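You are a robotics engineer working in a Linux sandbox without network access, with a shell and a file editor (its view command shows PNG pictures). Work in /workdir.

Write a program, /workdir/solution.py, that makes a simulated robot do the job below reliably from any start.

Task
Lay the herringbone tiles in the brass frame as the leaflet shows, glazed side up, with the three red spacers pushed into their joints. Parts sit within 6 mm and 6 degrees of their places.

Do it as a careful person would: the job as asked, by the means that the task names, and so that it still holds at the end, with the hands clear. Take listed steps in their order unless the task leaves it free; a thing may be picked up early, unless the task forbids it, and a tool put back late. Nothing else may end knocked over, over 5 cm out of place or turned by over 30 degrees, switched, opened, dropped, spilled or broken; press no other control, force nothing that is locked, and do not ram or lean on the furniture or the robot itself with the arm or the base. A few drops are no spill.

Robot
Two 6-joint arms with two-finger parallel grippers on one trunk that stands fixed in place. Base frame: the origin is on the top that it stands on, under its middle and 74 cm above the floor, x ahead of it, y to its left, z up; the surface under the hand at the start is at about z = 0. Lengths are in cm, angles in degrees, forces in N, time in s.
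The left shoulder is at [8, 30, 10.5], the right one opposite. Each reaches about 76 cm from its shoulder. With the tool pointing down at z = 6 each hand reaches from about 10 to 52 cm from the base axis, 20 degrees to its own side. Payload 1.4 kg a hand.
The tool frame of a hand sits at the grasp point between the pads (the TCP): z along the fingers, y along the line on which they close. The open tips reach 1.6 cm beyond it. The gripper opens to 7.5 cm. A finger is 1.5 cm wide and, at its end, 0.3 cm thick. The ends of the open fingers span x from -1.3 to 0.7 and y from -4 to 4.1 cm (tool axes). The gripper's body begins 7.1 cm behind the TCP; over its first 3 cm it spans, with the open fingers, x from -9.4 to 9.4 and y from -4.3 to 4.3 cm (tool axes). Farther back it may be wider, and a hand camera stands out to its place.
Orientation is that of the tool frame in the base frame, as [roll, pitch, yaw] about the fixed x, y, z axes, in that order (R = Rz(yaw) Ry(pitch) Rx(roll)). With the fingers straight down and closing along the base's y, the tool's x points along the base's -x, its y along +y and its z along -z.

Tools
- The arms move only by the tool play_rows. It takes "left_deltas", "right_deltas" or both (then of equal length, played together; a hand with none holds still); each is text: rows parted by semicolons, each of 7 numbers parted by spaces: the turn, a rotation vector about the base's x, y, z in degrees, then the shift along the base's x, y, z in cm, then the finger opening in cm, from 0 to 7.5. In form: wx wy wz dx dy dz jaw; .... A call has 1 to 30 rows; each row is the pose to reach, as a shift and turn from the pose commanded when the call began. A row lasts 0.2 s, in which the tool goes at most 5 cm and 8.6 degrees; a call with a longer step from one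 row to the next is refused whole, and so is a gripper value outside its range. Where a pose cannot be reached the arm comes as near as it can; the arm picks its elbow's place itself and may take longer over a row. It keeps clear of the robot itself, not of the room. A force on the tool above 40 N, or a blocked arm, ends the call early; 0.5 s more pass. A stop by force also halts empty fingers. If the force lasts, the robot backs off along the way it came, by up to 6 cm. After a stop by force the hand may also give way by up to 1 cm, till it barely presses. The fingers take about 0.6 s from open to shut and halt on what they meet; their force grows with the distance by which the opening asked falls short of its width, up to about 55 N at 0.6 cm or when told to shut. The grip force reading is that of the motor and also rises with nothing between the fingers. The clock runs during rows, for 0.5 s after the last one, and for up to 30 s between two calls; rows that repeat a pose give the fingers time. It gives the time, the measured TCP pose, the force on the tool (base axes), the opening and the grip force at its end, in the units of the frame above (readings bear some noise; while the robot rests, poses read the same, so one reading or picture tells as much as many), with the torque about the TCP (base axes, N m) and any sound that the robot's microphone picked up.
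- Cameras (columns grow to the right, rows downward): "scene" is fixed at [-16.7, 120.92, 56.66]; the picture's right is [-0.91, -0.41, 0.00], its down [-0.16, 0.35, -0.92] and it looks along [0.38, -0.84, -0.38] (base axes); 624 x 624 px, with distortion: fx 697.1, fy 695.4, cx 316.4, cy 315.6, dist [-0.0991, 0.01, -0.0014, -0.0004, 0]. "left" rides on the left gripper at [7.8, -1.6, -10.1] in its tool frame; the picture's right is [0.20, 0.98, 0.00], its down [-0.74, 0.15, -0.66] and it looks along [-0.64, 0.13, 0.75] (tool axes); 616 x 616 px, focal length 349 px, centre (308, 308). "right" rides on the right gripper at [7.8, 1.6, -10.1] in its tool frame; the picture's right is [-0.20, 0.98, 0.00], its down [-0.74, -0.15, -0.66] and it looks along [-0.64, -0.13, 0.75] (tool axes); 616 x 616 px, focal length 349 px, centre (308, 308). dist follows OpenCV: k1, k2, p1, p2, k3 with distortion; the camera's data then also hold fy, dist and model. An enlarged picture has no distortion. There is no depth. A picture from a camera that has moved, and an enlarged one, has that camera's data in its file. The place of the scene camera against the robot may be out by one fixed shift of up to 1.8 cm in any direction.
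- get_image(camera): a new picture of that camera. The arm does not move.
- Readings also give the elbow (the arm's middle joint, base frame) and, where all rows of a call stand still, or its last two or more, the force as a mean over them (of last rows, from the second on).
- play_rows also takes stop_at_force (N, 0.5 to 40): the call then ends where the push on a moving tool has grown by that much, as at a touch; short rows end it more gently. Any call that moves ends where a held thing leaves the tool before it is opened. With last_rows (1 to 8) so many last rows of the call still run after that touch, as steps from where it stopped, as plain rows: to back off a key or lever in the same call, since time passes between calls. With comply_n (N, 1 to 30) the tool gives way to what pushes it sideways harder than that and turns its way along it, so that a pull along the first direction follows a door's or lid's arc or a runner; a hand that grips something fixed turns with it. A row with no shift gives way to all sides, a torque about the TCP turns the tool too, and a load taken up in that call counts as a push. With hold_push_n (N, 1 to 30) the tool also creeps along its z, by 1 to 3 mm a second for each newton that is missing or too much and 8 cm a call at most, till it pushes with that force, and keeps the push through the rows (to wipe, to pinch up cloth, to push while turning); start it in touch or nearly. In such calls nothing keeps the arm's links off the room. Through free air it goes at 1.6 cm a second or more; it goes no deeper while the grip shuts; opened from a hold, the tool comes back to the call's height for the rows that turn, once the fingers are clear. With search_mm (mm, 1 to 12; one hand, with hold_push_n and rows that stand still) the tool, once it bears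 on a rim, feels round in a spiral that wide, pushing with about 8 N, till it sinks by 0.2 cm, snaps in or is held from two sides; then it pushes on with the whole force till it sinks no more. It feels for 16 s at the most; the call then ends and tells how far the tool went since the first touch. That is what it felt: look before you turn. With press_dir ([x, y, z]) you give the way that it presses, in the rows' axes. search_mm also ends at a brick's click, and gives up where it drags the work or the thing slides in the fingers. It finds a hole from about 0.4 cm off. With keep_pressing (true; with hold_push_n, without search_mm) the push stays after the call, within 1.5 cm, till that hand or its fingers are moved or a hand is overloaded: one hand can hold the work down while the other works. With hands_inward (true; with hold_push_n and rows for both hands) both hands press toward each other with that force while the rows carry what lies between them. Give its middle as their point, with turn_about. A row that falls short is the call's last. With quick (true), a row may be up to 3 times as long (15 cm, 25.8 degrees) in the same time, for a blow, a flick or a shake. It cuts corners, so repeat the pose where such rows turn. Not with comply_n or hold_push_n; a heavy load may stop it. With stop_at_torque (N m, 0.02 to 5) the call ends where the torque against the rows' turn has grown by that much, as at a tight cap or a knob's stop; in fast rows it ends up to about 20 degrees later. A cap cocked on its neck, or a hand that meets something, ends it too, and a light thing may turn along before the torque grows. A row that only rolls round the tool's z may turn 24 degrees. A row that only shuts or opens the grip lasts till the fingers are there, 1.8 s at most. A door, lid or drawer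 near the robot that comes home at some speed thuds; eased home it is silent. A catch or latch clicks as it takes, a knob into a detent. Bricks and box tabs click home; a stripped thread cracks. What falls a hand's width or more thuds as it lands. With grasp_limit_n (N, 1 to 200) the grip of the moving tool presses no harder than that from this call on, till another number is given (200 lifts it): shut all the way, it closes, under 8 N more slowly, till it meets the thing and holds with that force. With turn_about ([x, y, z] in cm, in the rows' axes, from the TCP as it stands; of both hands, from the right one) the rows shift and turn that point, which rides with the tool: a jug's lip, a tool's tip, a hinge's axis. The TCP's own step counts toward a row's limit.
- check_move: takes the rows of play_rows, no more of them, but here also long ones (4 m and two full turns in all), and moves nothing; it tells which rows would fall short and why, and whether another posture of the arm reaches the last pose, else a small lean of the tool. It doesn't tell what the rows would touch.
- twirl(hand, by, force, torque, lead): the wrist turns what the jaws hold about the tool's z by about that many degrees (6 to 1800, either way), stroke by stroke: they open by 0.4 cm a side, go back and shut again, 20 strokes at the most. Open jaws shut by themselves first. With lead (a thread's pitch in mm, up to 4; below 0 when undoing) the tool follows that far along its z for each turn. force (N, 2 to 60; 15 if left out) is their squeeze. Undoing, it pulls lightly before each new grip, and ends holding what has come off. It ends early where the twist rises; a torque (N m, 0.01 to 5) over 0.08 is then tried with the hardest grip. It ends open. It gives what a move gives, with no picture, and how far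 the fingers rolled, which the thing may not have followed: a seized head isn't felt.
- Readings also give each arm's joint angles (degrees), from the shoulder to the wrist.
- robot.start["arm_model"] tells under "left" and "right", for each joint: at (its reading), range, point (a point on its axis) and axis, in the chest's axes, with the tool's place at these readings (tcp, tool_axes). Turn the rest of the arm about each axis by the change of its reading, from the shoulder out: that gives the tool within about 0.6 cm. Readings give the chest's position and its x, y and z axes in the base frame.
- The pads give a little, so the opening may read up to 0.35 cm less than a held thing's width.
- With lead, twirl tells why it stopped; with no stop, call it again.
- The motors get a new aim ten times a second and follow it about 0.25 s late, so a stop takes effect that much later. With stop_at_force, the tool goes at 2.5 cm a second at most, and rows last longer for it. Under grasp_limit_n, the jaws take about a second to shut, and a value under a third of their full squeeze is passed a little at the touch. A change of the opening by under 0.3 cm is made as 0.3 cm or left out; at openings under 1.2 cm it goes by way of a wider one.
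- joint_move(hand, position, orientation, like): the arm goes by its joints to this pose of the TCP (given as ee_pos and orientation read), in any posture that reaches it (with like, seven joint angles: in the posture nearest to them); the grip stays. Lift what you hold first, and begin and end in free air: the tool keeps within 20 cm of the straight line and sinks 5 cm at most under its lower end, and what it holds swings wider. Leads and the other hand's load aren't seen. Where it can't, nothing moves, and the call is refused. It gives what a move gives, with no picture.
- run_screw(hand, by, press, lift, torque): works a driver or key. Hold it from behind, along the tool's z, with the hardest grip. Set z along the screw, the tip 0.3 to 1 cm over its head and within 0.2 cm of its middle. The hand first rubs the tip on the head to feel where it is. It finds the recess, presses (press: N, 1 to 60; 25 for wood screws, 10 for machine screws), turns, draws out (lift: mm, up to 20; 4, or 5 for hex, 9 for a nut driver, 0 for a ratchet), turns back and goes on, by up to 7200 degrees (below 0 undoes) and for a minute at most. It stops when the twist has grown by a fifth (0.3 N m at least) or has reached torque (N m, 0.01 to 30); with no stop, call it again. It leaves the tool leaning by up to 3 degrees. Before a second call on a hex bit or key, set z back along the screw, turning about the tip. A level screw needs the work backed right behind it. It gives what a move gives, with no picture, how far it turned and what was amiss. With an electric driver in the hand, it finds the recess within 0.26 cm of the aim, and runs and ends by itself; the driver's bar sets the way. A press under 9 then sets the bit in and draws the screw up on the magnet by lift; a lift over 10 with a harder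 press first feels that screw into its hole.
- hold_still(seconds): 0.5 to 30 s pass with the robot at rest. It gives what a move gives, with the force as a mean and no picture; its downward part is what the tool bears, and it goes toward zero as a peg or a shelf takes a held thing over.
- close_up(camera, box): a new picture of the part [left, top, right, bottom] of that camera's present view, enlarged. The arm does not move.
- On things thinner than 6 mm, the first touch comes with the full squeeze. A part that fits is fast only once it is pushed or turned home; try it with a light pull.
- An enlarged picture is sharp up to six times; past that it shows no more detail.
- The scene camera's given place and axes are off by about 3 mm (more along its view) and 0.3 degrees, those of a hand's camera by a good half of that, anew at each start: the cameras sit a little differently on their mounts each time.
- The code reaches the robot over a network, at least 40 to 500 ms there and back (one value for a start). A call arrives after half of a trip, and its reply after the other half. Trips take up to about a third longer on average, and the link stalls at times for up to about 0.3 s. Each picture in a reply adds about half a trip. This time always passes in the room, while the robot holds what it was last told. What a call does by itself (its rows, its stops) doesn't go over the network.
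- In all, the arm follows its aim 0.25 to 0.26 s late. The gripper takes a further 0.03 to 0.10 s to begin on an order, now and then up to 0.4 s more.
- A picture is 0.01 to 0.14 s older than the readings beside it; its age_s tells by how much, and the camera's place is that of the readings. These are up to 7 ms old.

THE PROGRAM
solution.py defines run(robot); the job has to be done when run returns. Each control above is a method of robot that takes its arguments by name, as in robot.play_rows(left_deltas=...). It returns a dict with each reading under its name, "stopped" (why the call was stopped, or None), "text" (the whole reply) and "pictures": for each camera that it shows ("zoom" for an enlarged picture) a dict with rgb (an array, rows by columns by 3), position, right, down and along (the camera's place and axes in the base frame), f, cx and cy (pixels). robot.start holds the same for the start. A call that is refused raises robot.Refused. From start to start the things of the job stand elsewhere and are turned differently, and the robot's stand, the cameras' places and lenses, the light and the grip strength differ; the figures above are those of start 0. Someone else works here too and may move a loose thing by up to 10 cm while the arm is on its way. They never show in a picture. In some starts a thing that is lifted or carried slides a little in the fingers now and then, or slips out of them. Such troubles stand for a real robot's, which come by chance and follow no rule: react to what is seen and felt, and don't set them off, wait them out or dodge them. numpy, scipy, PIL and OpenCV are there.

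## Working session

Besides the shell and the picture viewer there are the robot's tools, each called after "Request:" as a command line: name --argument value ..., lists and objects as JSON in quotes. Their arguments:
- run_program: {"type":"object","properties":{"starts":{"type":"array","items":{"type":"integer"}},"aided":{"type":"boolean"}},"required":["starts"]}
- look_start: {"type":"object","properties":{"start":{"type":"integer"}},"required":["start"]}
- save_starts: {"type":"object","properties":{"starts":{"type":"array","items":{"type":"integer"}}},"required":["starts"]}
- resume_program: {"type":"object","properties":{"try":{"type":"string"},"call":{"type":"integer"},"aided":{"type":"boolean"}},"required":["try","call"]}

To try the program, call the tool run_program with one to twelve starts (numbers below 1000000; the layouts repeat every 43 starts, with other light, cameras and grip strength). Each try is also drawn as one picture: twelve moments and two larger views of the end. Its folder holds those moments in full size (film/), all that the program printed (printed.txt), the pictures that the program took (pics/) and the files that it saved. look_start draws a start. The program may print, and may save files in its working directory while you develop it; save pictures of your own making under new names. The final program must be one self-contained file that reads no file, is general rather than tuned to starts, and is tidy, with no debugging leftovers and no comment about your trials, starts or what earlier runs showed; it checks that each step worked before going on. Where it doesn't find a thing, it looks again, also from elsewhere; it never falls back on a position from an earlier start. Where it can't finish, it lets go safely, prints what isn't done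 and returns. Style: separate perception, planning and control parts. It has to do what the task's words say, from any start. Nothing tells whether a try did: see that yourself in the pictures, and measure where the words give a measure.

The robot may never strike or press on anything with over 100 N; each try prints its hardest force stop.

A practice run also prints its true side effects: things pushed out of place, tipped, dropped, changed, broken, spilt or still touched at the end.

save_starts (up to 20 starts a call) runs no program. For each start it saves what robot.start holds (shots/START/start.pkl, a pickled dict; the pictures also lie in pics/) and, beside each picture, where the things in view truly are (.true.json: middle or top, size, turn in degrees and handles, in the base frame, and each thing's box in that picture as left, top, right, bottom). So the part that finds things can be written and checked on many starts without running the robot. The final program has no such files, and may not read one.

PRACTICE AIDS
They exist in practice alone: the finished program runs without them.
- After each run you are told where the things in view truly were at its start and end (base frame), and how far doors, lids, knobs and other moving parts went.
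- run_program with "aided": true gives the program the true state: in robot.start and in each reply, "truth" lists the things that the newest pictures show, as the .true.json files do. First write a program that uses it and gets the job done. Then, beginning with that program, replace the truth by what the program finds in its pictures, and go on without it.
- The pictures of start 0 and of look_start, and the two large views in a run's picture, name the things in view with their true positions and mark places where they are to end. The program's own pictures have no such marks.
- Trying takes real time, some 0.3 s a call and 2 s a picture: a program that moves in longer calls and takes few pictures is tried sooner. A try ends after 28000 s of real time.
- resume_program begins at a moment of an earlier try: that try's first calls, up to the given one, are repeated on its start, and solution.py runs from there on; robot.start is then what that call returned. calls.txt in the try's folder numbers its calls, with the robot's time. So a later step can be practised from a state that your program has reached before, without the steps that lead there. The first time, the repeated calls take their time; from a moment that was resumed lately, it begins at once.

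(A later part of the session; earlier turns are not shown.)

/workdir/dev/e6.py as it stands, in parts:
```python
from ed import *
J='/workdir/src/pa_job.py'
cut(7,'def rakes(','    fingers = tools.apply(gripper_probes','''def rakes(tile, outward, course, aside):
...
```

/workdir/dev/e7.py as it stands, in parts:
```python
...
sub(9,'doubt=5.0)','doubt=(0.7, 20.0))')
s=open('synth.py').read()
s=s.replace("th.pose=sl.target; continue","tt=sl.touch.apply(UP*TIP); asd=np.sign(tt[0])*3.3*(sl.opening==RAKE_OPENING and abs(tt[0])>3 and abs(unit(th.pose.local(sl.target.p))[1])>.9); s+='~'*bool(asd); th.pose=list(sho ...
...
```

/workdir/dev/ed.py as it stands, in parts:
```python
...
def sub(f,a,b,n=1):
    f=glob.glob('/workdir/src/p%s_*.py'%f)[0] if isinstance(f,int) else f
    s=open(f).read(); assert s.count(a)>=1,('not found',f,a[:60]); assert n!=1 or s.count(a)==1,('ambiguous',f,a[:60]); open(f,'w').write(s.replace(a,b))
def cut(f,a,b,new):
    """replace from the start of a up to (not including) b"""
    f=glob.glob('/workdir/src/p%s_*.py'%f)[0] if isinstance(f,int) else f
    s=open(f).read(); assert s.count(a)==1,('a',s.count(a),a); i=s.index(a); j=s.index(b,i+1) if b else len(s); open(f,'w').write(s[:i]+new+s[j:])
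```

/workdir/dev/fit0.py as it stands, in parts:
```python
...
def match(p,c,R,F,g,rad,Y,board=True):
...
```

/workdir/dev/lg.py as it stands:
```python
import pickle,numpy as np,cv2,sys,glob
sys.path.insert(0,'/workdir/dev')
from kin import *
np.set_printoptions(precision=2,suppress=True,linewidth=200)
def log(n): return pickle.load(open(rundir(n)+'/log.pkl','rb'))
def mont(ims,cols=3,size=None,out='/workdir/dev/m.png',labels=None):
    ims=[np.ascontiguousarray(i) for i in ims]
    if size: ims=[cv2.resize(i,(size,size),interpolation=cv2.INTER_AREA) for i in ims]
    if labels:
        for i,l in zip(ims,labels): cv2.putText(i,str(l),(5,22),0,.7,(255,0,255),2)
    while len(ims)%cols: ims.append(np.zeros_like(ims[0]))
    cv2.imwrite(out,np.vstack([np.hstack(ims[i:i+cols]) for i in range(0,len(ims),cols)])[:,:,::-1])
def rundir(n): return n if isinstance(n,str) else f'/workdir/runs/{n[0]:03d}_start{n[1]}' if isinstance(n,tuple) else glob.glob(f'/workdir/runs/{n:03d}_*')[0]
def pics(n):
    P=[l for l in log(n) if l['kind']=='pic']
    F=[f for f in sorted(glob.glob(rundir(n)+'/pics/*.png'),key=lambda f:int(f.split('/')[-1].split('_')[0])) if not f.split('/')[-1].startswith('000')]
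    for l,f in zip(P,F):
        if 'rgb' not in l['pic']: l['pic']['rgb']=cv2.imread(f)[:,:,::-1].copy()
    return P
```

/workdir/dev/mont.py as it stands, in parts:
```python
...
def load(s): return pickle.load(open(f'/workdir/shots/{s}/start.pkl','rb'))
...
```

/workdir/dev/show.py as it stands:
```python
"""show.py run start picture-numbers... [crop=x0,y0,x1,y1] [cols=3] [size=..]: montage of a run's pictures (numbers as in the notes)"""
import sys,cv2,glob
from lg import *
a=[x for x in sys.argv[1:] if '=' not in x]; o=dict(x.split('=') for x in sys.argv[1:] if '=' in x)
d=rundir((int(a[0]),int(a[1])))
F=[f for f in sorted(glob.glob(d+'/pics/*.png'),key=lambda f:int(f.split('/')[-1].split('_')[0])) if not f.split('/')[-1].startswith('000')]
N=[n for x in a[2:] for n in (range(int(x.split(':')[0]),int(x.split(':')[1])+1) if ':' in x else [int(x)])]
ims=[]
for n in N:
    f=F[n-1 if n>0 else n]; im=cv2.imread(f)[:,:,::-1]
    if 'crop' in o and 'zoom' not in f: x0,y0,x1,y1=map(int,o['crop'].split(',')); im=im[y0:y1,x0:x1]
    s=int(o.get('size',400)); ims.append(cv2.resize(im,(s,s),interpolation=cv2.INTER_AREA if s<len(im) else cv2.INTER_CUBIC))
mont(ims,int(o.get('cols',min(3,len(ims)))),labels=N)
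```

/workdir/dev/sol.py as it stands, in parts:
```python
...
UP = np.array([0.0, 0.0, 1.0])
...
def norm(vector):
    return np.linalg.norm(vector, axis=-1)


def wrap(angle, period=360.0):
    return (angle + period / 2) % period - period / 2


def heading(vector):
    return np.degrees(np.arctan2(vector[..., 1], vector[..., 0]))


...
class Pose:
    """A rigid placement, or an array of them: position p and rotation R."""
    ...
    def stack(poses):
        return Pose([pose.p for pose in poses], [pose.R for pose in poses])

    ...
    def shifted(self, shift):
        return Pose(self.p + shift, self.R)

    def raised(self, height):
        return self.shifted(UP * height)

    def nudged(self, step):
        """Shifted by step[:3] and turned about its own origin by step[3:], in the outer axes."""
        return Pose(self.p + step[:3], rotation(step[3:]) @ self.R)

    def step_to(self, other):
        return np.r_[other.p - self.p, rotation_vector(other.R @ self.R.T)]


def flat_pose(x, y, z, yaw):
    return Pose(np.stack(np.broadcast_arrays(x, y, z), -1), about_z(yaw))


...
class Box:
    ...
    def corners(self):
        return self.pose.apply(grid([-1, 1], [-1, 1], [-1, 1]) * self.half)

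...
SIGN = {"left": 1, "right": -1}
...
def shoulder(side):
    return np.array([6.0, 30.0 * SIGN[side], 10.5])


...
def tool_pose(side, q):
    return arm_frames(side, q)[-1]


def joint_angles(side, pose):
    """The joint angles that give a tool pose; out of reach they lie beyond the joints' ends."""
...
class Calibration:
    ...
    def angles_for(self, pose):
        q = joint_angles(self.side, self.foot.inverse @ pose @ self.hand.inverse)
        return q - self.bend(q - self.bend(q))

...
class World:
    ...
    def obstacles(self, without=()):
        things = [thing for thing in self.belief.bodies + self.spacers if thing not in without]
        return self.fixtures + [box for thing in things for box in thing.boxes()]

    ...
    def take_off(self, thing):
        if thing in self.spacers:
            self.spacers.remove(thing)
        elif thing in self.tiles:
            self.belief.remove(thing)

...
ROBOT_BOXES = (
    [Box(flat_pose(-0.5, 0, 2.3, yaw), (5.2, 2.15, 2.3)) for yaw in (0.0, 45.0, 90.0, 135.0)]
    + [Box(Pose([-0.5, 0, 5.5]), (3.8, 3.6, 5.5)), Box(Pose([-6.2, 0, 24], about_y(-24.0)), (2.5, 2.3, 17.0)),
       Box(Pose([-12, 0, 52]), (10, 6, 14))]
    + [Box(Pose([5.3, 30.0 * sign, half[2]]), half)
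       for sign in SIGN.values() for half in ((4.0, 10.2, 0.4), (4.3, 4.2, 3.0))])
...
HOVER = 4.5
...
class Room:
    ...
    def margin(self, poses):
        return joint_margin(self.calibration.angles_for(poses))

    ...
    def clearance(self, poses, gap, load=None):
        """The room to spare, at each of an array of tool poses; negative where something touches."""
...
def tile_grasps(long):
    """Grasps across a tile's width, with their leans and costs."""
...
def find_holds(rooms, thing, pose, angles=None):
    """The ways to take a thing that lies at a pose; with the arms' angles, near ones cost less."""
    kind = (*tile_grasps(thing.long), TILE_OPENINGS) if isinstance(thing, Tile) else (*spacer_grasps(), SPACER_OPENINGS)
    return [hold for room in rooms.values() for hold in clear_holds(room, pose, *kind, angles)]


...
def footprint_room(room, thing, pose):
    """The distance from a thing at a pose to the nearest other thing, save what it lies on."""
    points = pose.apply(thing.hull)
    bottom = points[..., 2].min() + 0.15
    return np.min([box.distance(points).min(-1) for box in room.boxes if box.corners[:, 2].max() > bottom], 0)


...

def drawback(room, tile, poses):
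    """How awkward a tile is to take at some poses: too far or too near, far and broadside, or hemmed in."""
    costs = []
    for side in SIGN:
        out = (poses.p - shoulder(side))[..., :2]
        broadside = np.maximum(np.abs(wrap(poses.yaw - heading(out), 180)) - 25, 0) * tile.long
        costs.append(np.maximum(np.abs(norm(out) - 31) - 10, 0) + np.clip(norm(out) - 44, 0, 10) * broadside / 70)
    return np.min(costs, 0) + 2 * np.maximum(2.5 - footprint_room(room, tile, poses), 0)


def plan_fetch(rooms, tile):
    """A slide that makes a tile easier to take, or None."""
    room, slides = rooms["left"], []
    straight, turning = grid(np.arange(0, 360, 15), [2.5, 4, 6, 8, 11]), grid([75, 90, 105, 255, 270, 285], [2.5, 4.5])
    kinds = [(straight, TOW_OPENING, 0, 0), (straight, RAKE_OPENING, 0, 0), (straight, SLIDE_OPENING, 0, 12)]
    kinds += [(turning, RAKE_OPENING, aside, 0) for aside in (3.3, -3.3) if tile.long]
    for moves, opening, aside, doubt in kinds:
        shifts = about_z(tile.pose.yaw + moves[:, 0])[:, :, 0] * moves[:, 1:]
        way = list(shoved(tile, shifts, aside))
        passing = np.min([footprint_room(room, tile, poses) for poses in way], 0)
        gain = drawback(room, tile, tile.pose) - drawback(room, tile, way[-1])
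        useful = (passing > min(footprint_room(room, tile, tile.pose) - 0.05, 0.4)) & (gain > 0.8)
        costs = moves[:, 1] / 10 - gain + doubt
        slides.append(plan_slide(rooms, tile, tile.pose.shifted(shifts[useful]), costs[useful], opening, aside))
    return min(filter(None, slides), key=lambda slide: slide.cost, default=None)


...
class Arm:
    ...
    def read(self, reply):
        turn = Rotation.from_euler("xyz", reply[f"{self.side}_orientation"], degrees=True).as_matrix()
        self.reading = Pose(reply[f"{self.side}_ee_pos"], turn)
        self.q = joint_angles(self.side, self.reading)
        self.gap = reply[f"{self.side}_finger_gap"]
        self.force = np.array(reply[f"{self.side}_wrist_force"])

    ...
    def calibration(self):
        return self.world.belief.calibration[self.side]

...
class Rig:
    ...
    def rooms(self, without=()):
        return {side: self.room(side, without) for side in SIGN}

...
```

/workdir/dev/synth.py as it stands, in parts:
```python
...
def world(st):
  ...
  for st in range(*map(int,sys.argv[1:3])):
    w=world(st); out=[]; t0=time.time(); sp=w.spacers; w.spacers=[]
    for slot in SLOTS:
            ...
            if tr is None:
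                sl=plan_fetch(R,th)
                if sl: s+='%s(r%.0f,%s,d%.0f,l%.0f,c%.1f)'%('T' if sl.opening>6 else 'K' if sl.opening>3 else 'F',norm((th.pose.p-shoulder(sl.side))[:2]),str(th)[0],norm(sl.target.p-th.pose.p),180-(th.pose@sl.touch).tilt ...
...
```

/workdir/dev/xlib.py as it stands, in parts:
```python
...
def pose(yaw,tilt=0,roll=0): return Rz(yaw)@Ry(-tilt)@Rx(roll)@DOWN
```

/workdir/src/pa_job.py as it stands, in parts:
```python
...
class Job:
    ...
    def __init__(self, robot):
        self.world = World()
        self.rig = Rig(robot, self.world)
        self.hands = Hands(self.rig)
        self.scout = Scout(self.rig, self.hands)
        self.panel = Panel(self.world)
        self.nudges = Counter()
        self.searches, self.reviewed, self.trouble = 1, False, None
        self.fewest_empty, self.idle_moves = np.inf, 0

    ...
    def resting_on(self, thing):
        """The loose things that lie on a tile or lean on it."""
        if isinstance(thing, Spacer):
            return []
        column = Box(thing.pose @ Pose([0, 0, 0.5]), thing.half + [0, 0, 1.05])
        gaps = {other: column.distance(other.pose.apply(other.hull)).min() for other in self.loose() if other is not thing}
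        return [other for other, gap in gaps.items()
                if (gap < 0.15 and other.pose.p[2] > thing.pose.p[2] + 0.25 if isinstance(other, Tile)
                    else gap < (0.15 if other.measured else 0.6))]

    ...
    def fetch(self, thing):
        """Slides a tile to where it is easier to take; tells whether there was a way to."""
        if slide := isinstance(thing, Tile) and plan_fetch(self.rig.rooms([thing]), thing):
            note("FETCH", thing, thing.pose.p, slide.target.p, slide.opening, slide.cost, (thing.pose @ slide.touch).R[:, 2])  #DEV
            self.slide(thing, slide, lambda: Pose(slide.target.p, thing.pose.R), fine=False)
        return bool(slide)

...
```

```bash
cd /workdir/dev; cat > t47.py <<'E'
from synth import *
import sol
from PIL import Image
np.set_printoptions(precision=1,suppress=True,linewidth=200)
ims=[]
for st,xy,to in ((14,(8,11),None),(18,(62,15),None),(28,(62,14.6),(56,21,-89)),(10,(36,32),None)):
    w=world(st); w.spacers=[]
    th=min(w.tiles,key=lambda t:norm(t.pose.p[:2]-xy))
    if to:
        th.pose=flat_pose(to[0],to[1],1.1,to[2]); w.take_off(min(w.tiles,key=lambda t:norm(t.pose.p[:2]-(65,25))))
    print(st,th,th.pose.p,th.pose.yaw)
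    for side,room in rooms(w,th).items():
        g,lean,c=tile_grasps(th.long); P=th.pose@g; m=np.minimum(room.margin(P),room.margin(P.raised(HOVER))); cl=room.clearance(P,5.35)
        k=np.argmax(np.minimum((m-2.5)/10,cl)); print('   grasp',side,'m %.1f c %.2f'%(m[k],cl[k]),lean[k],room.calibration.angles_for(P[k]))
    o=sol.plan_slide
    def ps(rooms,tile,targets,costs,opening,aside):
        r=o(rooms,tile,targets,costs,opening,aside); print('  ',opening,aside,len(costs),[(round(heading(targets.p[k]-tile.pose.p)),round(norm(targets.p[k]-tile.pose.p)),round(float(costs[k]),1)) for k in np.argsort(costs)[:5]],r and (round(r.cost,1),r.target.p)); return r
    sol.plan_slide=ps; sol.plan_fetch(rooms(w,th),th); sol.plan_slide=o
    im=np.full((400,500,3),255,np.uint8); c=th.pose.p
    def px(P): return np.round(np.stack([250-(P[:,1]-c[1])*8,200-(P[:,0]-c[0])*8],1)).astype(np.int32)
    for b in w.obstacles()+ROBOT_BOXES: cv2.polylines(im,[cv2.convexHull(px(b.corners))],True,(0,0,0) if b.corners[:,2].max()<4 else (255,0,0),1)
    ims.append(im)
Image.fromarray(np.vstack([np.hstack(ims[:2]),np.hstack(ims[2:])])).save('m.png')
E
OMP_NUM_THREADS=1 python t47.py
```

```text
14 long teal tile [ 8.2 10.9  1.1] -92.99999999999999
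   grasp left m 21.4 c 0.35 32.0 [ 81.6 -30.6 153.6  25.5  84.   -9.7]
   grasp right m 48.6 c -0.51 24.0 [ 86.9  17.4 109.1  29.5  90.   -0.1]
   6.6 0 0 [] None
   3.2 0 0 [] None
   2.0 0 0 [] None
   3.2 3.3 0 [] None
   3.2 -3.3 0 [] None
18 long teal tile [62.2 15.   1.1] 43.99999999999999
   grasp left m -18.2 c -1.85 0.0 [13.5 74.6 13.8 91.6 90.  57.5]
   grasp right m -18.2 c -1.85 0.0 [38.8 77.7 13.8 88.6 90.  -5.2]
   6.6 0 13 [(164, 4, -4.1), (179, 4, -4.0), (-166, 4, -3.7), (-151, 4, -3.7), (-151, 3, -3.2)] None
   3.2 0 13 [(164, 4, -4.1), (179, 4, -4.0), (-166, 4, -3.7), (-151, 4, -3.7), (-151, 3, -3.2)] None
   2.0 0 13 [(164, 4, 7.9), (179, 4, 8.0), (-166, 4, 8.3), (-151, 4, 8.3), (-151, 3, 8.8)] (np.float64(9.1), array([58.4, 16.1,  1.1]))
   3.2 3.3 6 [(-61, 4, -4.3), (-46, 5, -3.5), (-61, 3, -3.4), (-46, 3, -3.0), (-31, 5, -2.7)] None
   3.2 -3.3 6 [(149, 5, -8.3), (134, 4, -7.5), (119, 4, -5.9), (149, 3, -4.6), (134, 3, -3.9)] None
28 long teal tile [56.  21.   1.1] -89.00000000000001
   grasp left m -2.8 c 0.33 40.0 [  4.   57.5  45.5  72.8  50.2 -83.4]
   grasp right m -18.2 c 0.43 0.0 [ 42.9  76.7  13.8  89.5  90.  131.9]
   6.6 0 1 [(91, 8, -0.0)] (np.float64(3.2), array([55.9, 29. ,  1.1]))
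   3.2 0 1 [(91, 8, -0.0)] (np.float64(3.3), array([55.9, 29. ,  1.1]))
   2.0 0 1 [(91, 8, 12.0)] (np.float64(13.1), array([55.9, 29. ,  1.1]))
   3.2 3.3 0 [] None
   3.2 -3.3 0 [] None
10 long teal tile [35.8 32.4  1.1] 175.0
   grasp left m 23.4 c -0.67 0.0 [ -3.4  19.6 105.5  54.9  90.   -8.4]
   grasp right m -18.2 c -0.67 0.0 [  68.    76.6   13.8   89.7   90.  -107. ]
   6.6 0 3 [(85, 11, -4.3), (100, 11, -3.4), (70, 11, -2.9)] None
   3.2 0 3 [(85, 11, -4.3), (100, 11, -3.4), (70, 11, -2.9)] None
   2.0 0 3 [(85, 11, 7.7), (100, 11, 8.6), (70, 11, 9.1)] None
   3.2 3.3 0 [] None
   3.2 -3.3 0 [] None
```

View /workdir/dev/m.png

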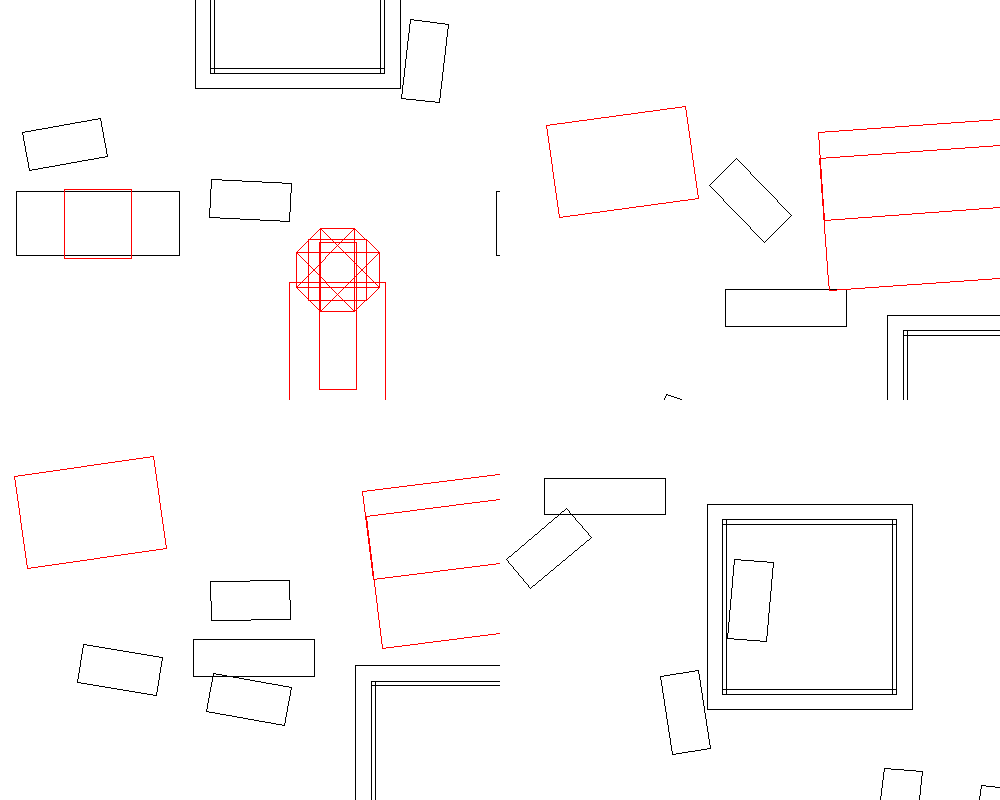

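```bash
cd /workdir/dev; cat > e8.py <<'E'
from ed import *
J='/workdir/src/pa_job.py'
cut(7,'def drawback(','def plan_fetch(','''def drawback(room, tile, poses, dead_ends):
    """How awkward a tile is to take at some poses.

    It may be too far or too near, far and broadside, hemmed in, or where it couldn't be taken before.
    """
    costs = []
    for side in SIGN:
        out = (poses.p - shoulder(side))[..., :2]
        broadside = np.maximum(np.abs(wrap(poses.yaw - heading(out), 180)) - 25, 0) * tile.long
        costs.append(np.maximum(np.abs(norm(out) - 31) - 10, 0) + np.clip(norm(out) - 46, 0, 10) * broadside / 70)
    return (np.min(costs, 0) + 2 * np.maximum(2.5 - footprint_room(room, tile, poses), 0)
            + sum(2 * np.exp(-norm(poses.p - end.p) / 3 - np.abs(wrap(poses.yaw - end.yaw, 180)) / 30) for end in dead_ends))


''')
sub(7,'def plan_fetch(rooms, tile):','def plan_fetch(rooms, tile, dead_ends):')
sub(7,'drawback(room, tile, tile.pose) - drawback(room, tile, way[-1])','drawback(room, tile, tile.pose, dead_ends) - drawback(room, tile, way[-1], dead_ends)')
sub(J,'''        if slide := isinstance(thing, Tile) and plan_fetch(self.rig.rooms([thing]), thing):
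''','''        if isinstance(thing, Spacer):
            return False
        self.dead_ends.append(thing.pose)
        if slide := plan_fetch(self.rig.rooms([thing]), thing, self.dead_ends):
''')
sub(J,'        self.nudges = Counter()\n','        self.nudges, self.dead_ends = Counter(), []\n')
s=open('synth.py').read()
s=s.replace("sl=plan_fetch(R,th)","DE.append(th.pose); sl=plan_fetch(R,th,DE)").replace("w=world(st); out=[];","w=world(st); DE=[]; out=[];")
open('synth.py','w').write(s)
E
python e8.py; ./build.sh; cat > t48.py <<'E'
from synth import *
np.set_printoptions(precision=2,suppress=True,linewidth=200)
w=world(14); th=min(w.tiles,key=lambda t:norm(t.pose.p[:2]-(8,11))); R=rooms(w,th)
print(len(find_holds(R,th,th.pose)))
room=R['left']; g,lean,c=tile_grasps(True); P=th.pose@g
for k in range(len(P)):
    m=[room.margin(P[k].raised(h)) for h in (0,HOVER)]
    if min(m)>0:
        cl=room.clearance(P[k].shifted(UP*np.array([[0],[1],[2.2],[HOVER]])),5.35)
        if cl.min()>-0.8: print(lean[k],g.p[k,0].round(1),np.round(m),cl,room.calibration.angles_for(P[k]))
E
OMP_NUM_THREADS=1 python t48.py;  for s in 14 28; do OMP_NUM_THREADS=1 python synth.py $s $((s+1)); done
```

```text
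0
0.0 -2.7 [36. 25.] [-0.15  0.17  0.28  1.41] [ 84.2   -8.87 137.01  51.87  90.    -8.8 ]
16.0 1.2 [33. 37.] [-0.56 -0.3  -0.08  1.22] [ 83.81 -16.39 141.75  38.83  87.48  -8.84]
24.0 2.2 [28. 37.] [-0.36 -0.36  0.44  0.89] [ 83.17 -21.76 146.54  31.53  86.02  -8.99]
32.0 2.0 [21. 31.] [ 0.35  0.41  0.03 -0.33] [ 81.64 -30.62 153.61  25.52  84.01  -9.67]
40.0 1.8 [14. 24.] [ 0.33  0.05 -0.09 -0.46] [ 79.67 -39.92 160.64  20.05  81.48 -10.29]
14 l8 r16 l24 l8 K(r19,l,d6,l0,c0.1)r8 r-22 l-10 r0 l0 r0 S0:l0 S8:l0 S108:l78>30,r0 7s
28 F(r60,s,d8,l36,c0.1)l24 r8 l0r8 r8 l16 r8 K(r58,l,d6,l40,c0.3)K(r53,l,d4,l37,c0.1)~K(r51,l,d6,l37,c0.1)K(r48,l,d8,l26,c0.2)l-10l8 r-10 l0 r0 S0:l-15 S29:r0 12s
```

```bash
cd /workdir/dev; sed -n 328,342p ../runs/020_start12/notes.txt | cut -c1-190; OMP_NUM_THREADS=1 python score.py 20 12; python show.py 20 12 233:241 size=400 cols=4
```

```text
[848 p231] plan spacer [ 40.02 -27.77   1.1 ] 53 right -30 3.4 1.25 True [29.45 -9.66  2.3 ] 2.1
[852 p231] pick: first [-0.2  -0.12 -0.24] [-0.29  0.47 -0.02] [-0.3  0.3  0.8]
[853 p231] pick: down [0.03 0.01 0.01] [ 0.08  0.08 -0.06] [-0.4  0.1  0.6]
[854 p231] pick: shut [-0.06 -0.01  0.04] [-0.01  0.17  0.  ] 1.42
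[861 p233] held True [-0.68 -0.04  2.22] [-20.02 -25.38  78.  ] residual [ 0.02  0.14 -0.11 -0.31  0.55 -0.16]
[865 p235] held True [-0.68 -0.04  2.21] [-19.97 -25.42  77.87] residual [-0.01  0.14 -0.08 -0.26  0.52 -0.02]
[865 p235] insert: above 0 0 [-0.01 -0.09  0.08] [-0.06  0.24 -0.5 ]
[870 p235] insert: down 0.6 [-0.01 -0.05 -0.89] [-0.17  0.06 -0.04] [0.4 0.  0.3] [-0.05  0.01 -0.03]
[871 p235] insert: down 0.25 [-0.12 -0.1  -0.69] [-0.31  0.7   0.09] [0.1 0.3 1.4] [-0.15 -0.08 -0.47]
[872 p235] insert: down -0.3 [-0.16  0.   -0.01] [0.11 0.63 0.35] [-2.8 -0.9  4.5] [-0.31 -0.08 -0.77]
[873 p235] insert: press [-0.25 -0.02  0.01] [0.15 1.34 0.38] [-2.1 -1.6  6.8] [-0.38 -0.11 -1.24]
[874 p235] insert: press [-0.45 -0.04  0.03] [0.05 2.17 0.5 ] [-4.1 -2.3  9.2] [-0.55 -0.12 -1.72]
[877 p237] held True [-0.71 -0.04  2.19] [-20.16 -26.16  76.39] residual [-0.06  0.21 -0.08 -0.28  0.57 -0.02]
[882 p239] PLACED spacer [ 0.07 -0.56 -0.   -0.33 -0.61 -0.12]
[882 p239] STEP 28
020_start12 t=1315 calls 958 pics 271 nudges 4 staged 3 fetch 1 search 2 pecks 3
    FAIL tiles 10 (max 0.36 cm 5.0 deg) spacers 2 (max 0.60 cm 5.0 deg tilt 0 z [3. 3. 3.])
      [755 p203] the fingers met something on their way down to the spacer
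      [782 p213] the spacer couldn't be approached
      [909 p250] the long teal tile doesn't show where it was
      [940 p262] the long teal tile doesn't show where it was
```

View /workdir/dev/m.png

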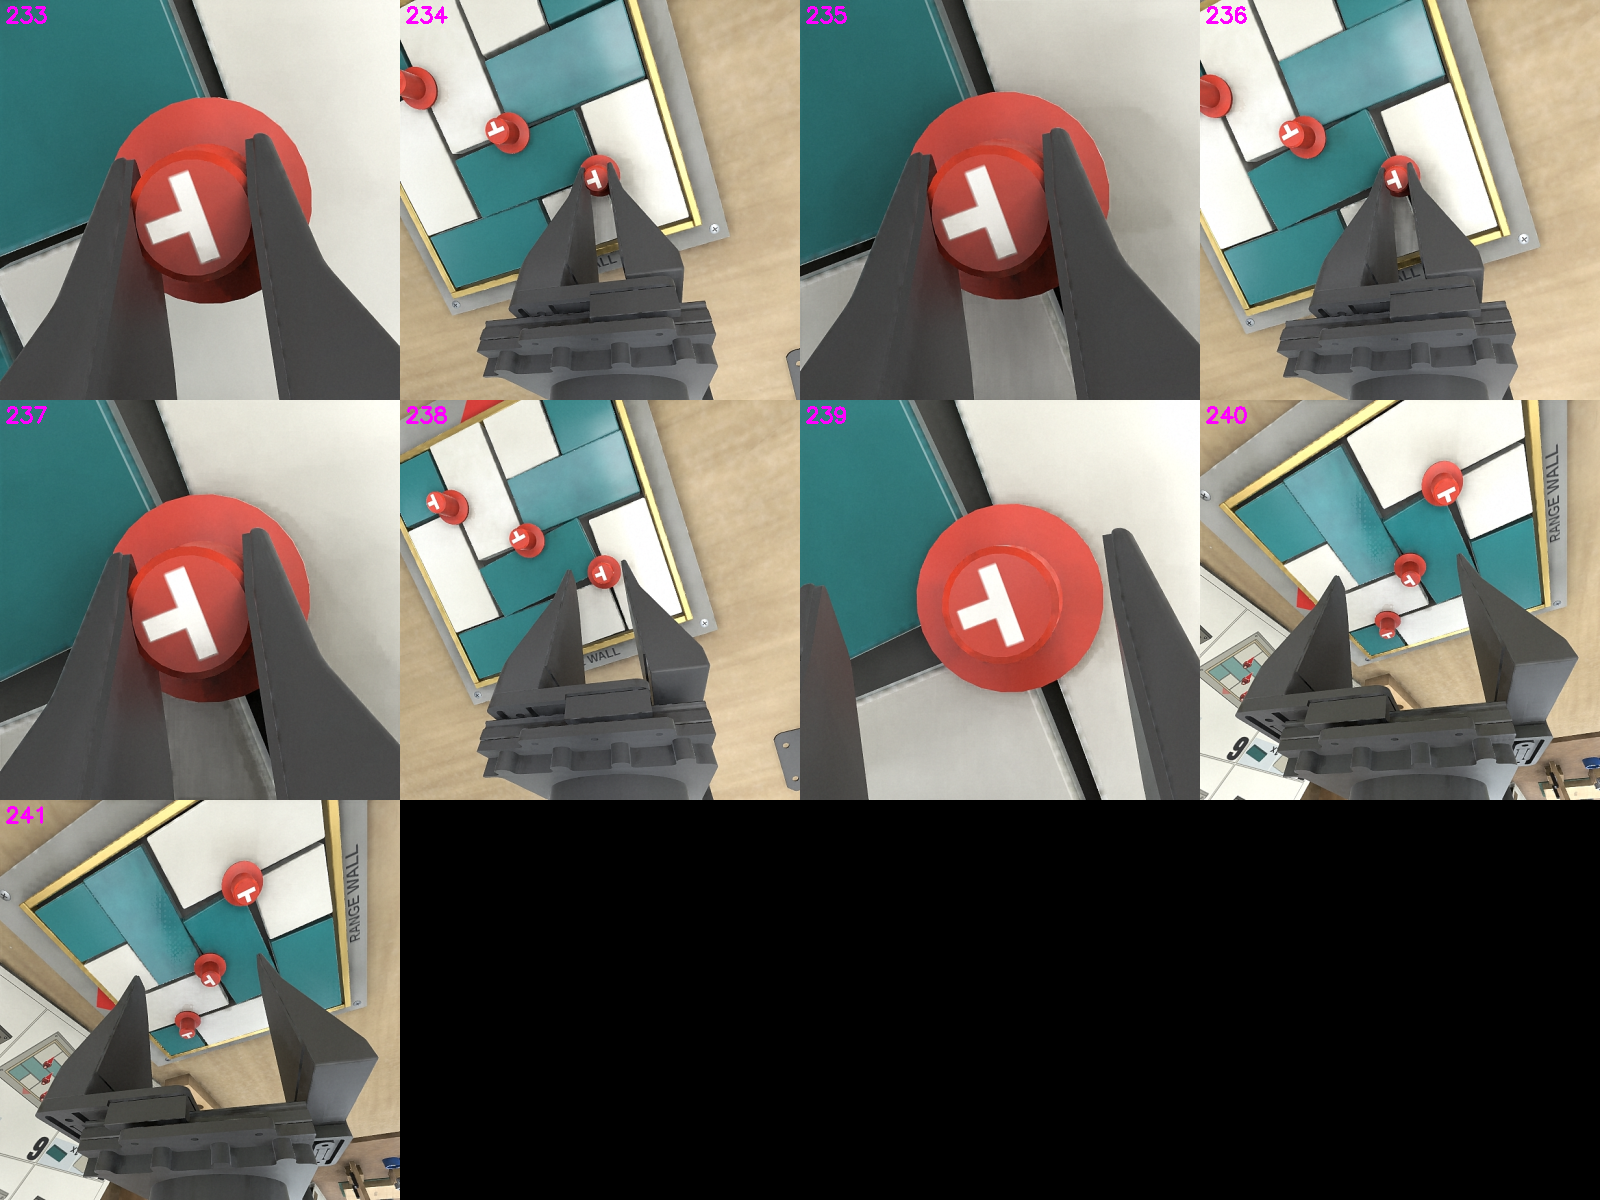

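```bash
cd /workdir/dev; cat > t49.py <<'E'
from rp import *
import glob
np.set_printoptions(precision=3,suppress=True,linewidth=200)
def pose(r,s): return Pose(r[s+'_ee_pos'],Rotation.from_euler('xyz',r[s+'_orientation'],degrees=True).as_matrix())
def jac(s,q):
    p=tool_pose(s,q); return np.stack([p.step_to(tool_pose(s,q+e*0.01))/0.01 for e in np.eye(6)],1)
X=[];Y=[];Q=[]
for d in sorted(glob.glob('/workdir/runs/020_*')+glob.glob('/workdir/runs/019_*')):
    st,L=pickle.load(open(d+'/log.pkl','rb')); cmd={s:pose(st,s) for s in SIGN}; n=0
    for name,kw,r in L:
        if name!='play_rows' or 'refused' in r: continue
        s='left' if 'left_deltas' in kw else 'right'
        v=np.array(kw[s+'_deltas'].split(';')[-1].split(),float); cmd[s]=cmd[s].nudged(np.r_[v[3:6],v[:3]])
        if r['stopped']: break
        F=np.array(r[s+'_wrist_force']); T=np.array(r[s+'_wrist_torque'])
        if F[2]>3:
            q=joint_angles(s,pose(r,s)); J=jac(s,q)
            tau=(J[:3].T@F/100*57.296+J[3:].T@T)   # N m
            X.append(q-joint_angles(s,cmd[s])); Y.append(tau); n+=1
    print(d[-11:],n,end='; ')
X=np.array(X);Y=np.array(Y); print()
for j in range(6):
    a=np.polyfit(Y[:,j],X[:,j],1); print(j,'deg per Nm',a,'corr %.2f'%np.corrcoef(X[:,j],Y[:,j])[0,1],'rms lag %.2f'%X[:,j].std(),'res %.2f'%(X[:,j]-np.polyval(a,Y[:,j])).std(), 'through 0: %.2f'%(X[:,j]@Y[:,j]/(Y[:,j]@Y[:,j])))
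E
OMP_NUM_THREADS=1 python t49.py
```

```text
/019_start1 27; 019_start10 12; 019_start36 26; /019_start7 61; 020_start10 5; 020_start12 66; 020_start14 25; 020_start15 5; 020_start20 2; 020_start42 31; 
0 deg per Nm [0.577 0.019] corr 0.71 rms lag 0.32 res 0.23 through 0: 0.59
1 deg per Nm [ 0.475 -0.139] corr 0.69 rms lag 0.58 res 0.42 through 0: 0.53
2 deg per Nm [ 0.427 -0.214] corr 0.67 rms lag 0.54 res 0.40 through 0: 0.53
3 deg per Nm [1.478 1.128] corr 0.55 rms lag 1.68 res 1.40 through 0: 0.80
4 deg per Nm [ 2.778 -0.047] corr 0.77 rms lag 0.72 res 0.46 through 0: 2.81
5 deg per Nm [1.583 0.069] corr 0.37 rms lag 0.33 res 0.31 through 0: 1.75
```

```bash
cd /workdir/dev; cat > t49.py <<'E'
from rp import *
import glob,re
np.set_printoptions(precision=2,suppress=True,linewidth=200)
def pose(r,s): return Pose(r[s+'_ee_pos'],Rotation.from_euler('xyz',r[s+'_orientation'],degrees=True).as_matrix())
def jac(s,q):
    p=tool_pose(s,q); return np.stack([p.step_to(tool_pose(s,q+e*0.01))/0.01 for e in np.eye(6)],1)
X=[];Y=[]
for d in sorted(glob.glob('/workdir/runs/020_*')+glob.glob('/workdir/runs/019_*')+glob.glob('/workdir/runs/018_*')):
    st,L=pickle.load(open(d+'/log.pkl','rb'))
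    N=open(d+'/notes.txt').read().split('\n'); ks=[int(re.match(r'\[(\d+)',l)[1])-1 for l in N if 'insert: press' in l]
    for k in ks:
        name,kw,r=L[k]; p=L[k-1][2]; s='left' if 'left_deltas' in kw else 'right'
        v=np.array(kw[s+'_deltas'].split(';')[-1].split(),float)
        q0,q1=joint_angles(s,pose(p,s)),joint_angles(s,pose(r,s)); J=jac(s,q1)
        dlag=(q1-q0)-np.linalg.solve(J,np.r_[v[3:6],v[:3]])
        dF=np.array(r[s+'_wrist_force'])-p[s+'_wrist_force']; dT=np.array(r[s+'_wrist_torque'])-p[s+'_wrist_torque']
        X.append(dlag); Y.append(J[:3].T@dF/100*57.296+J[3:].T@dT)
        if d.endswith('020_start12'): print(k,'dlag',dlag,'dtau',Y[-1],'move',pose(p,s).step_to(pose(r,s)),'dF',dF,dT)
X=np.array(X);Y=np.array(Y); print(len(X))
for j in range(6): print(j,'corr %.2f'%np.corrcoef(X[:,j],Y[:,j])[0,1],'deg/Nm %.2f'%(X[:,j]@X[:,j]/(Y[:,j]@X[:,j])),'%.2f'%(X[:,j]@Y[:,j]/(Y[:,j]@Y[:,j])))
E
OMP_NUM_THREADS=1 python t49.py
```

```text
Traceback (most recent call last):
  File "/workdir/dev/t49.py", line 9, in <module>
    st,L=pickle.load(open(d+'/log.pkl','rb'))
                     ~~~~^^^^^^^^^^^^^^^^^^^
FileNotFoundError: [Errno 2] No such file or directory: '/workdir/runs/018_start1/log.pkl'
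```

```bash
cd /workdir/dev; sed -i "s#^    st,L=pickle.load#    if not glob.glob(d+'/log.pkl'): continue\n    st,L=pickle.load#" t49.py; OMP_NUM_THREADS=1 python t49.py
```

```text
676 dlag [ 0.03 -0.09 -0.95  1.03  0.01  0.03] dtau [-0.01 -1.82 -2.13 -1.08 -0.01 -0.15] move [-0.01 -0.02 -0.02  0.    0.    0.  ] dF [ 3.4 -3.   3.8] [ 0.05  0.1  -0.01]
677 dlag [-0.03 -0.06 -0.96  1.    0.03  0.17] dtau [ 0.72 -1.6  -1.22 -0.27 -0.23  0.  ] move [ 0.03  0.01 -0.03 -0.    0.    0.2 ] dF [-0.2 -1.9  3.7] [ 0.07  0.05 -0.01]
678 dlag [-0.01 -1.03  0.62 -0.35 -0.02 -0.05] dtau [-0.68  0.86  1.31  0.86  0.23  0.09] move [-0.02  0.02  0.   -0.53 -0.56 -0.04] dF [-1.5  3.3 -1.5] [0.   0.01 0.01]
731 dlag [-0.04 -0.17 -0.8   0.87 -0.06 -0.07] dtau [-0.03 -1.4  -1.32 -0.56 -0.    0.05] move [ 0.02  0.01 -0.02 -0.09 -0.02 -0.03] dF [ 1.4 -1.5  2.9] [-0.03  0.02 -0.04]
732 dlag [-0.02 -0.33 -0.53  0.65  0.    0.03] dtau [ 0.5  -1.   -0.93 -0.38 -0.24  0.11] move [ 0.01  0.01 -0.02 -0.17 -0.13  0.04] dF [ 0.  -1.8  2.1] [-0.04  0.05  0.02]
733 dlag [ 0.06 -0.53 -0.18  0.36  0.04 -0.03] dtau [-0.03 -0.27  0.17  0.43  0.04 -0.06] move [-0.04 -0.01 -0.02 -0.25 -0.25 -0.09] dF [-0.8  1.   1.1] [0.12 0.06 0.03]
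872 dlag [ 0.19 -0.44 -0.38  0.6   0.68  0.15] dtau [-0.3  -0.59 -0.5  -0.04  0.37  0.01] move [ 0.07  0.03 -0.03 -0.03 -0.7  -0.05] dF [ 0.7 -0.7  2.3] [0.   0.03 0.01]
873 dlag [ 0.   -0.47 -0.3   0.3   0.71  0.02] dtau [ 0.26 -0.59 -0.17  0.15  0.2   0.03] move [ 0.17  0.01 -0.02  0.11 -0.83 -0.14] dF [-2.  -0.7  2.4] [-0.01 -0.06  0.02]
86
0 corr 0.24 deg/Nm 1.37 0.07
1 corr -0.57 deg/Nm 0.69 0.31
2 corr 0.56 deg/Nm 0.71 0.42
3 corr -0.37 deg/Nm -11.61 -0.20
4 corr 0.38 deg/Nm 4.47 0.74
5 corr -0.08 deg/Nm -16.42 -0.10
```

```bash
cd /workdir/dev; for r in 18 19 20; do OMP_NUM_THREADS=1 python score.py $r 2>/dev/null | grep -E "^0|OK|FAIL" | paste - - | cut -c1-200; done; grep -h "PLACED spacer" ../runs/0{18,19,20}_*/notes.txt | awk -F'[][]' '{print $4}' | awk '{printf "%.2f/%.1f ", sqrt($1*$1+$2*$2), $6} END {print ""}'
```

```text
018_start9 t=1711 calls 981 pics 303 nudges 7 staged 2 fetch 1 search 52 pecks 6	    OK   tiles 10 (max 0.21 cm 2.0 deg) spacers 3 (max 0.22 cm 1.0 deg tilt 0 z [3. 3. 3.])
018_start10 t=9108 calls 6839 pics 1786 nudges 0 staged 272 fetch 4 search 1 pecks 2	    FAIL tiles 10 (max 0.25 cm 2.0 deg) spacers 2 (max 7.28 cm 0.0 deg tilt 0 z [3. 3. 3.])
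018_start16 t=1709 calls 1160 pics 364 nudges 4 staged 3 fetch 22 search 4 pecks 5	    OK   tiles 10 (max 0.25 cm 1.0 deg) spacers 3 (max 0.32 cm 2.0 deg tilt 0 z [3. 3. 3.])
019_start1 t=840 calls 683 pics 182 nudges 2 staged 3 fetch 0 search 0 pecks 3	    OK   tiles 10 (max 0.25 cm 1.0 deg) spacers 3 (max 0.14 cm 1.0 deg tilt 0 z [3. 3. 3.])
019_start7 t=1032 calls 843 pics 228 nudges 6 staged 4 fetch 1 search 0 pecks 3	    OK   tiles 10 (max 0.11 cm 2.0 deg) spacers 3 (max 0.10 cm 2.0 deg tilt 0 z [3. 3. 3.])
019_start10 t=955 calls 748 pics 183 nudges 1 staged 3 fetch 3 search 1 pecks 0	    FAIL tiles 9 (max 15.25 cm 2.0 deg) spacers 0 (max 29.33 cm 35.0 deg tilt 30 z [1.2 1.2 1.2])
019_start36 t=955 calls 715 pics 188 nudges 1 staged 4 fetch 1 search 1 pecks 3	    OK   tiles 10 (max 0.25 cm 1.0 deg) spacers 3 (max 0.14 cm 1.0 deg tilt 0 z [3. 3. 3.])
020_start10 t=1058 calls 873 pics 218 nudges 1 staged 4 fetch 1 search 1 pecks 5	    OK   tiles 10 (max 0.21 cm 2.0 deg) spacers 3 (max 0.30 cm 3.0 deg tilt 0 z [3. 3. 3.])
020_start12 t=1315 calls 958 pics 271 nudges 4 staged 3 fetch 1 search 2 pecks 3	    FAIL tiles 10 (max 0.36 cm 5.0 deg) spacers 2 (max 0.60 cm 5.0 deg tilt 0 z [3. 3. 3.])
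020_start14 t=556 calls 372 pics 98 nudges 1 staged 0 fetch 2 search 0 pecks 0	    FAIL tiles 6 (max 15.45 cm 7.0 deg) spacers 0 (max 26.46 cm 13.0 deg tilt 9 z [1.4 1.4 1.4])
020_start15 t=1095 calls 625 pics 147 nudges 0 staged 2 fetch 0 search 12 pecks 0	    FAIL tiles 7 (max 14.60 cm 72.0 deg) spacers 0 (max 33.95 cm 12.0 deg tilt 47 z [1.4 1.4 1.4])
020_start20 t=1032 calls 737 pics 203 nudges 4 staged 3 fetch 0 search 2 pecks 3	    OK   tiles 10 (max 0.21 cm 1.0 deg) spacers 3 (max 0.20 cm 2.0 deg tilt 0 z [3. 3. 3.])
020_start42 t=1484 calls 1233 pics 360 nudges 3 staged 3 fetch 17 search 0 pecks 4	    OK   tiles 10 (max 0.16 cm 1.0 deg) spacers 3 (max 0.10 cm 2.0 deg tilt 0 z [3. 3. 3.])
0.10/-0.1 0.05/0.2 0.27/2.0 0.08/0.3 0.34/-0.6 0.24/-0.0 0.04/0.1 0.08/0.0 0.06/1.2 0.12/0.2 0.16/-0.6 0.05/-1.4 0.08/1.0 0.08/-0.0 0.09/-0.3 0.05/0.1 0.09/2.2 0.17/-0.3 0.09/0.8 0.28/3.1 0.05/-1.9 0.10/0.7 0.56/-0.1 0.07/-0.7 0.28/-0.3 0.03/-1.8 0.04/-0.2 0.12/-2.3 0.15/-0.8 
```

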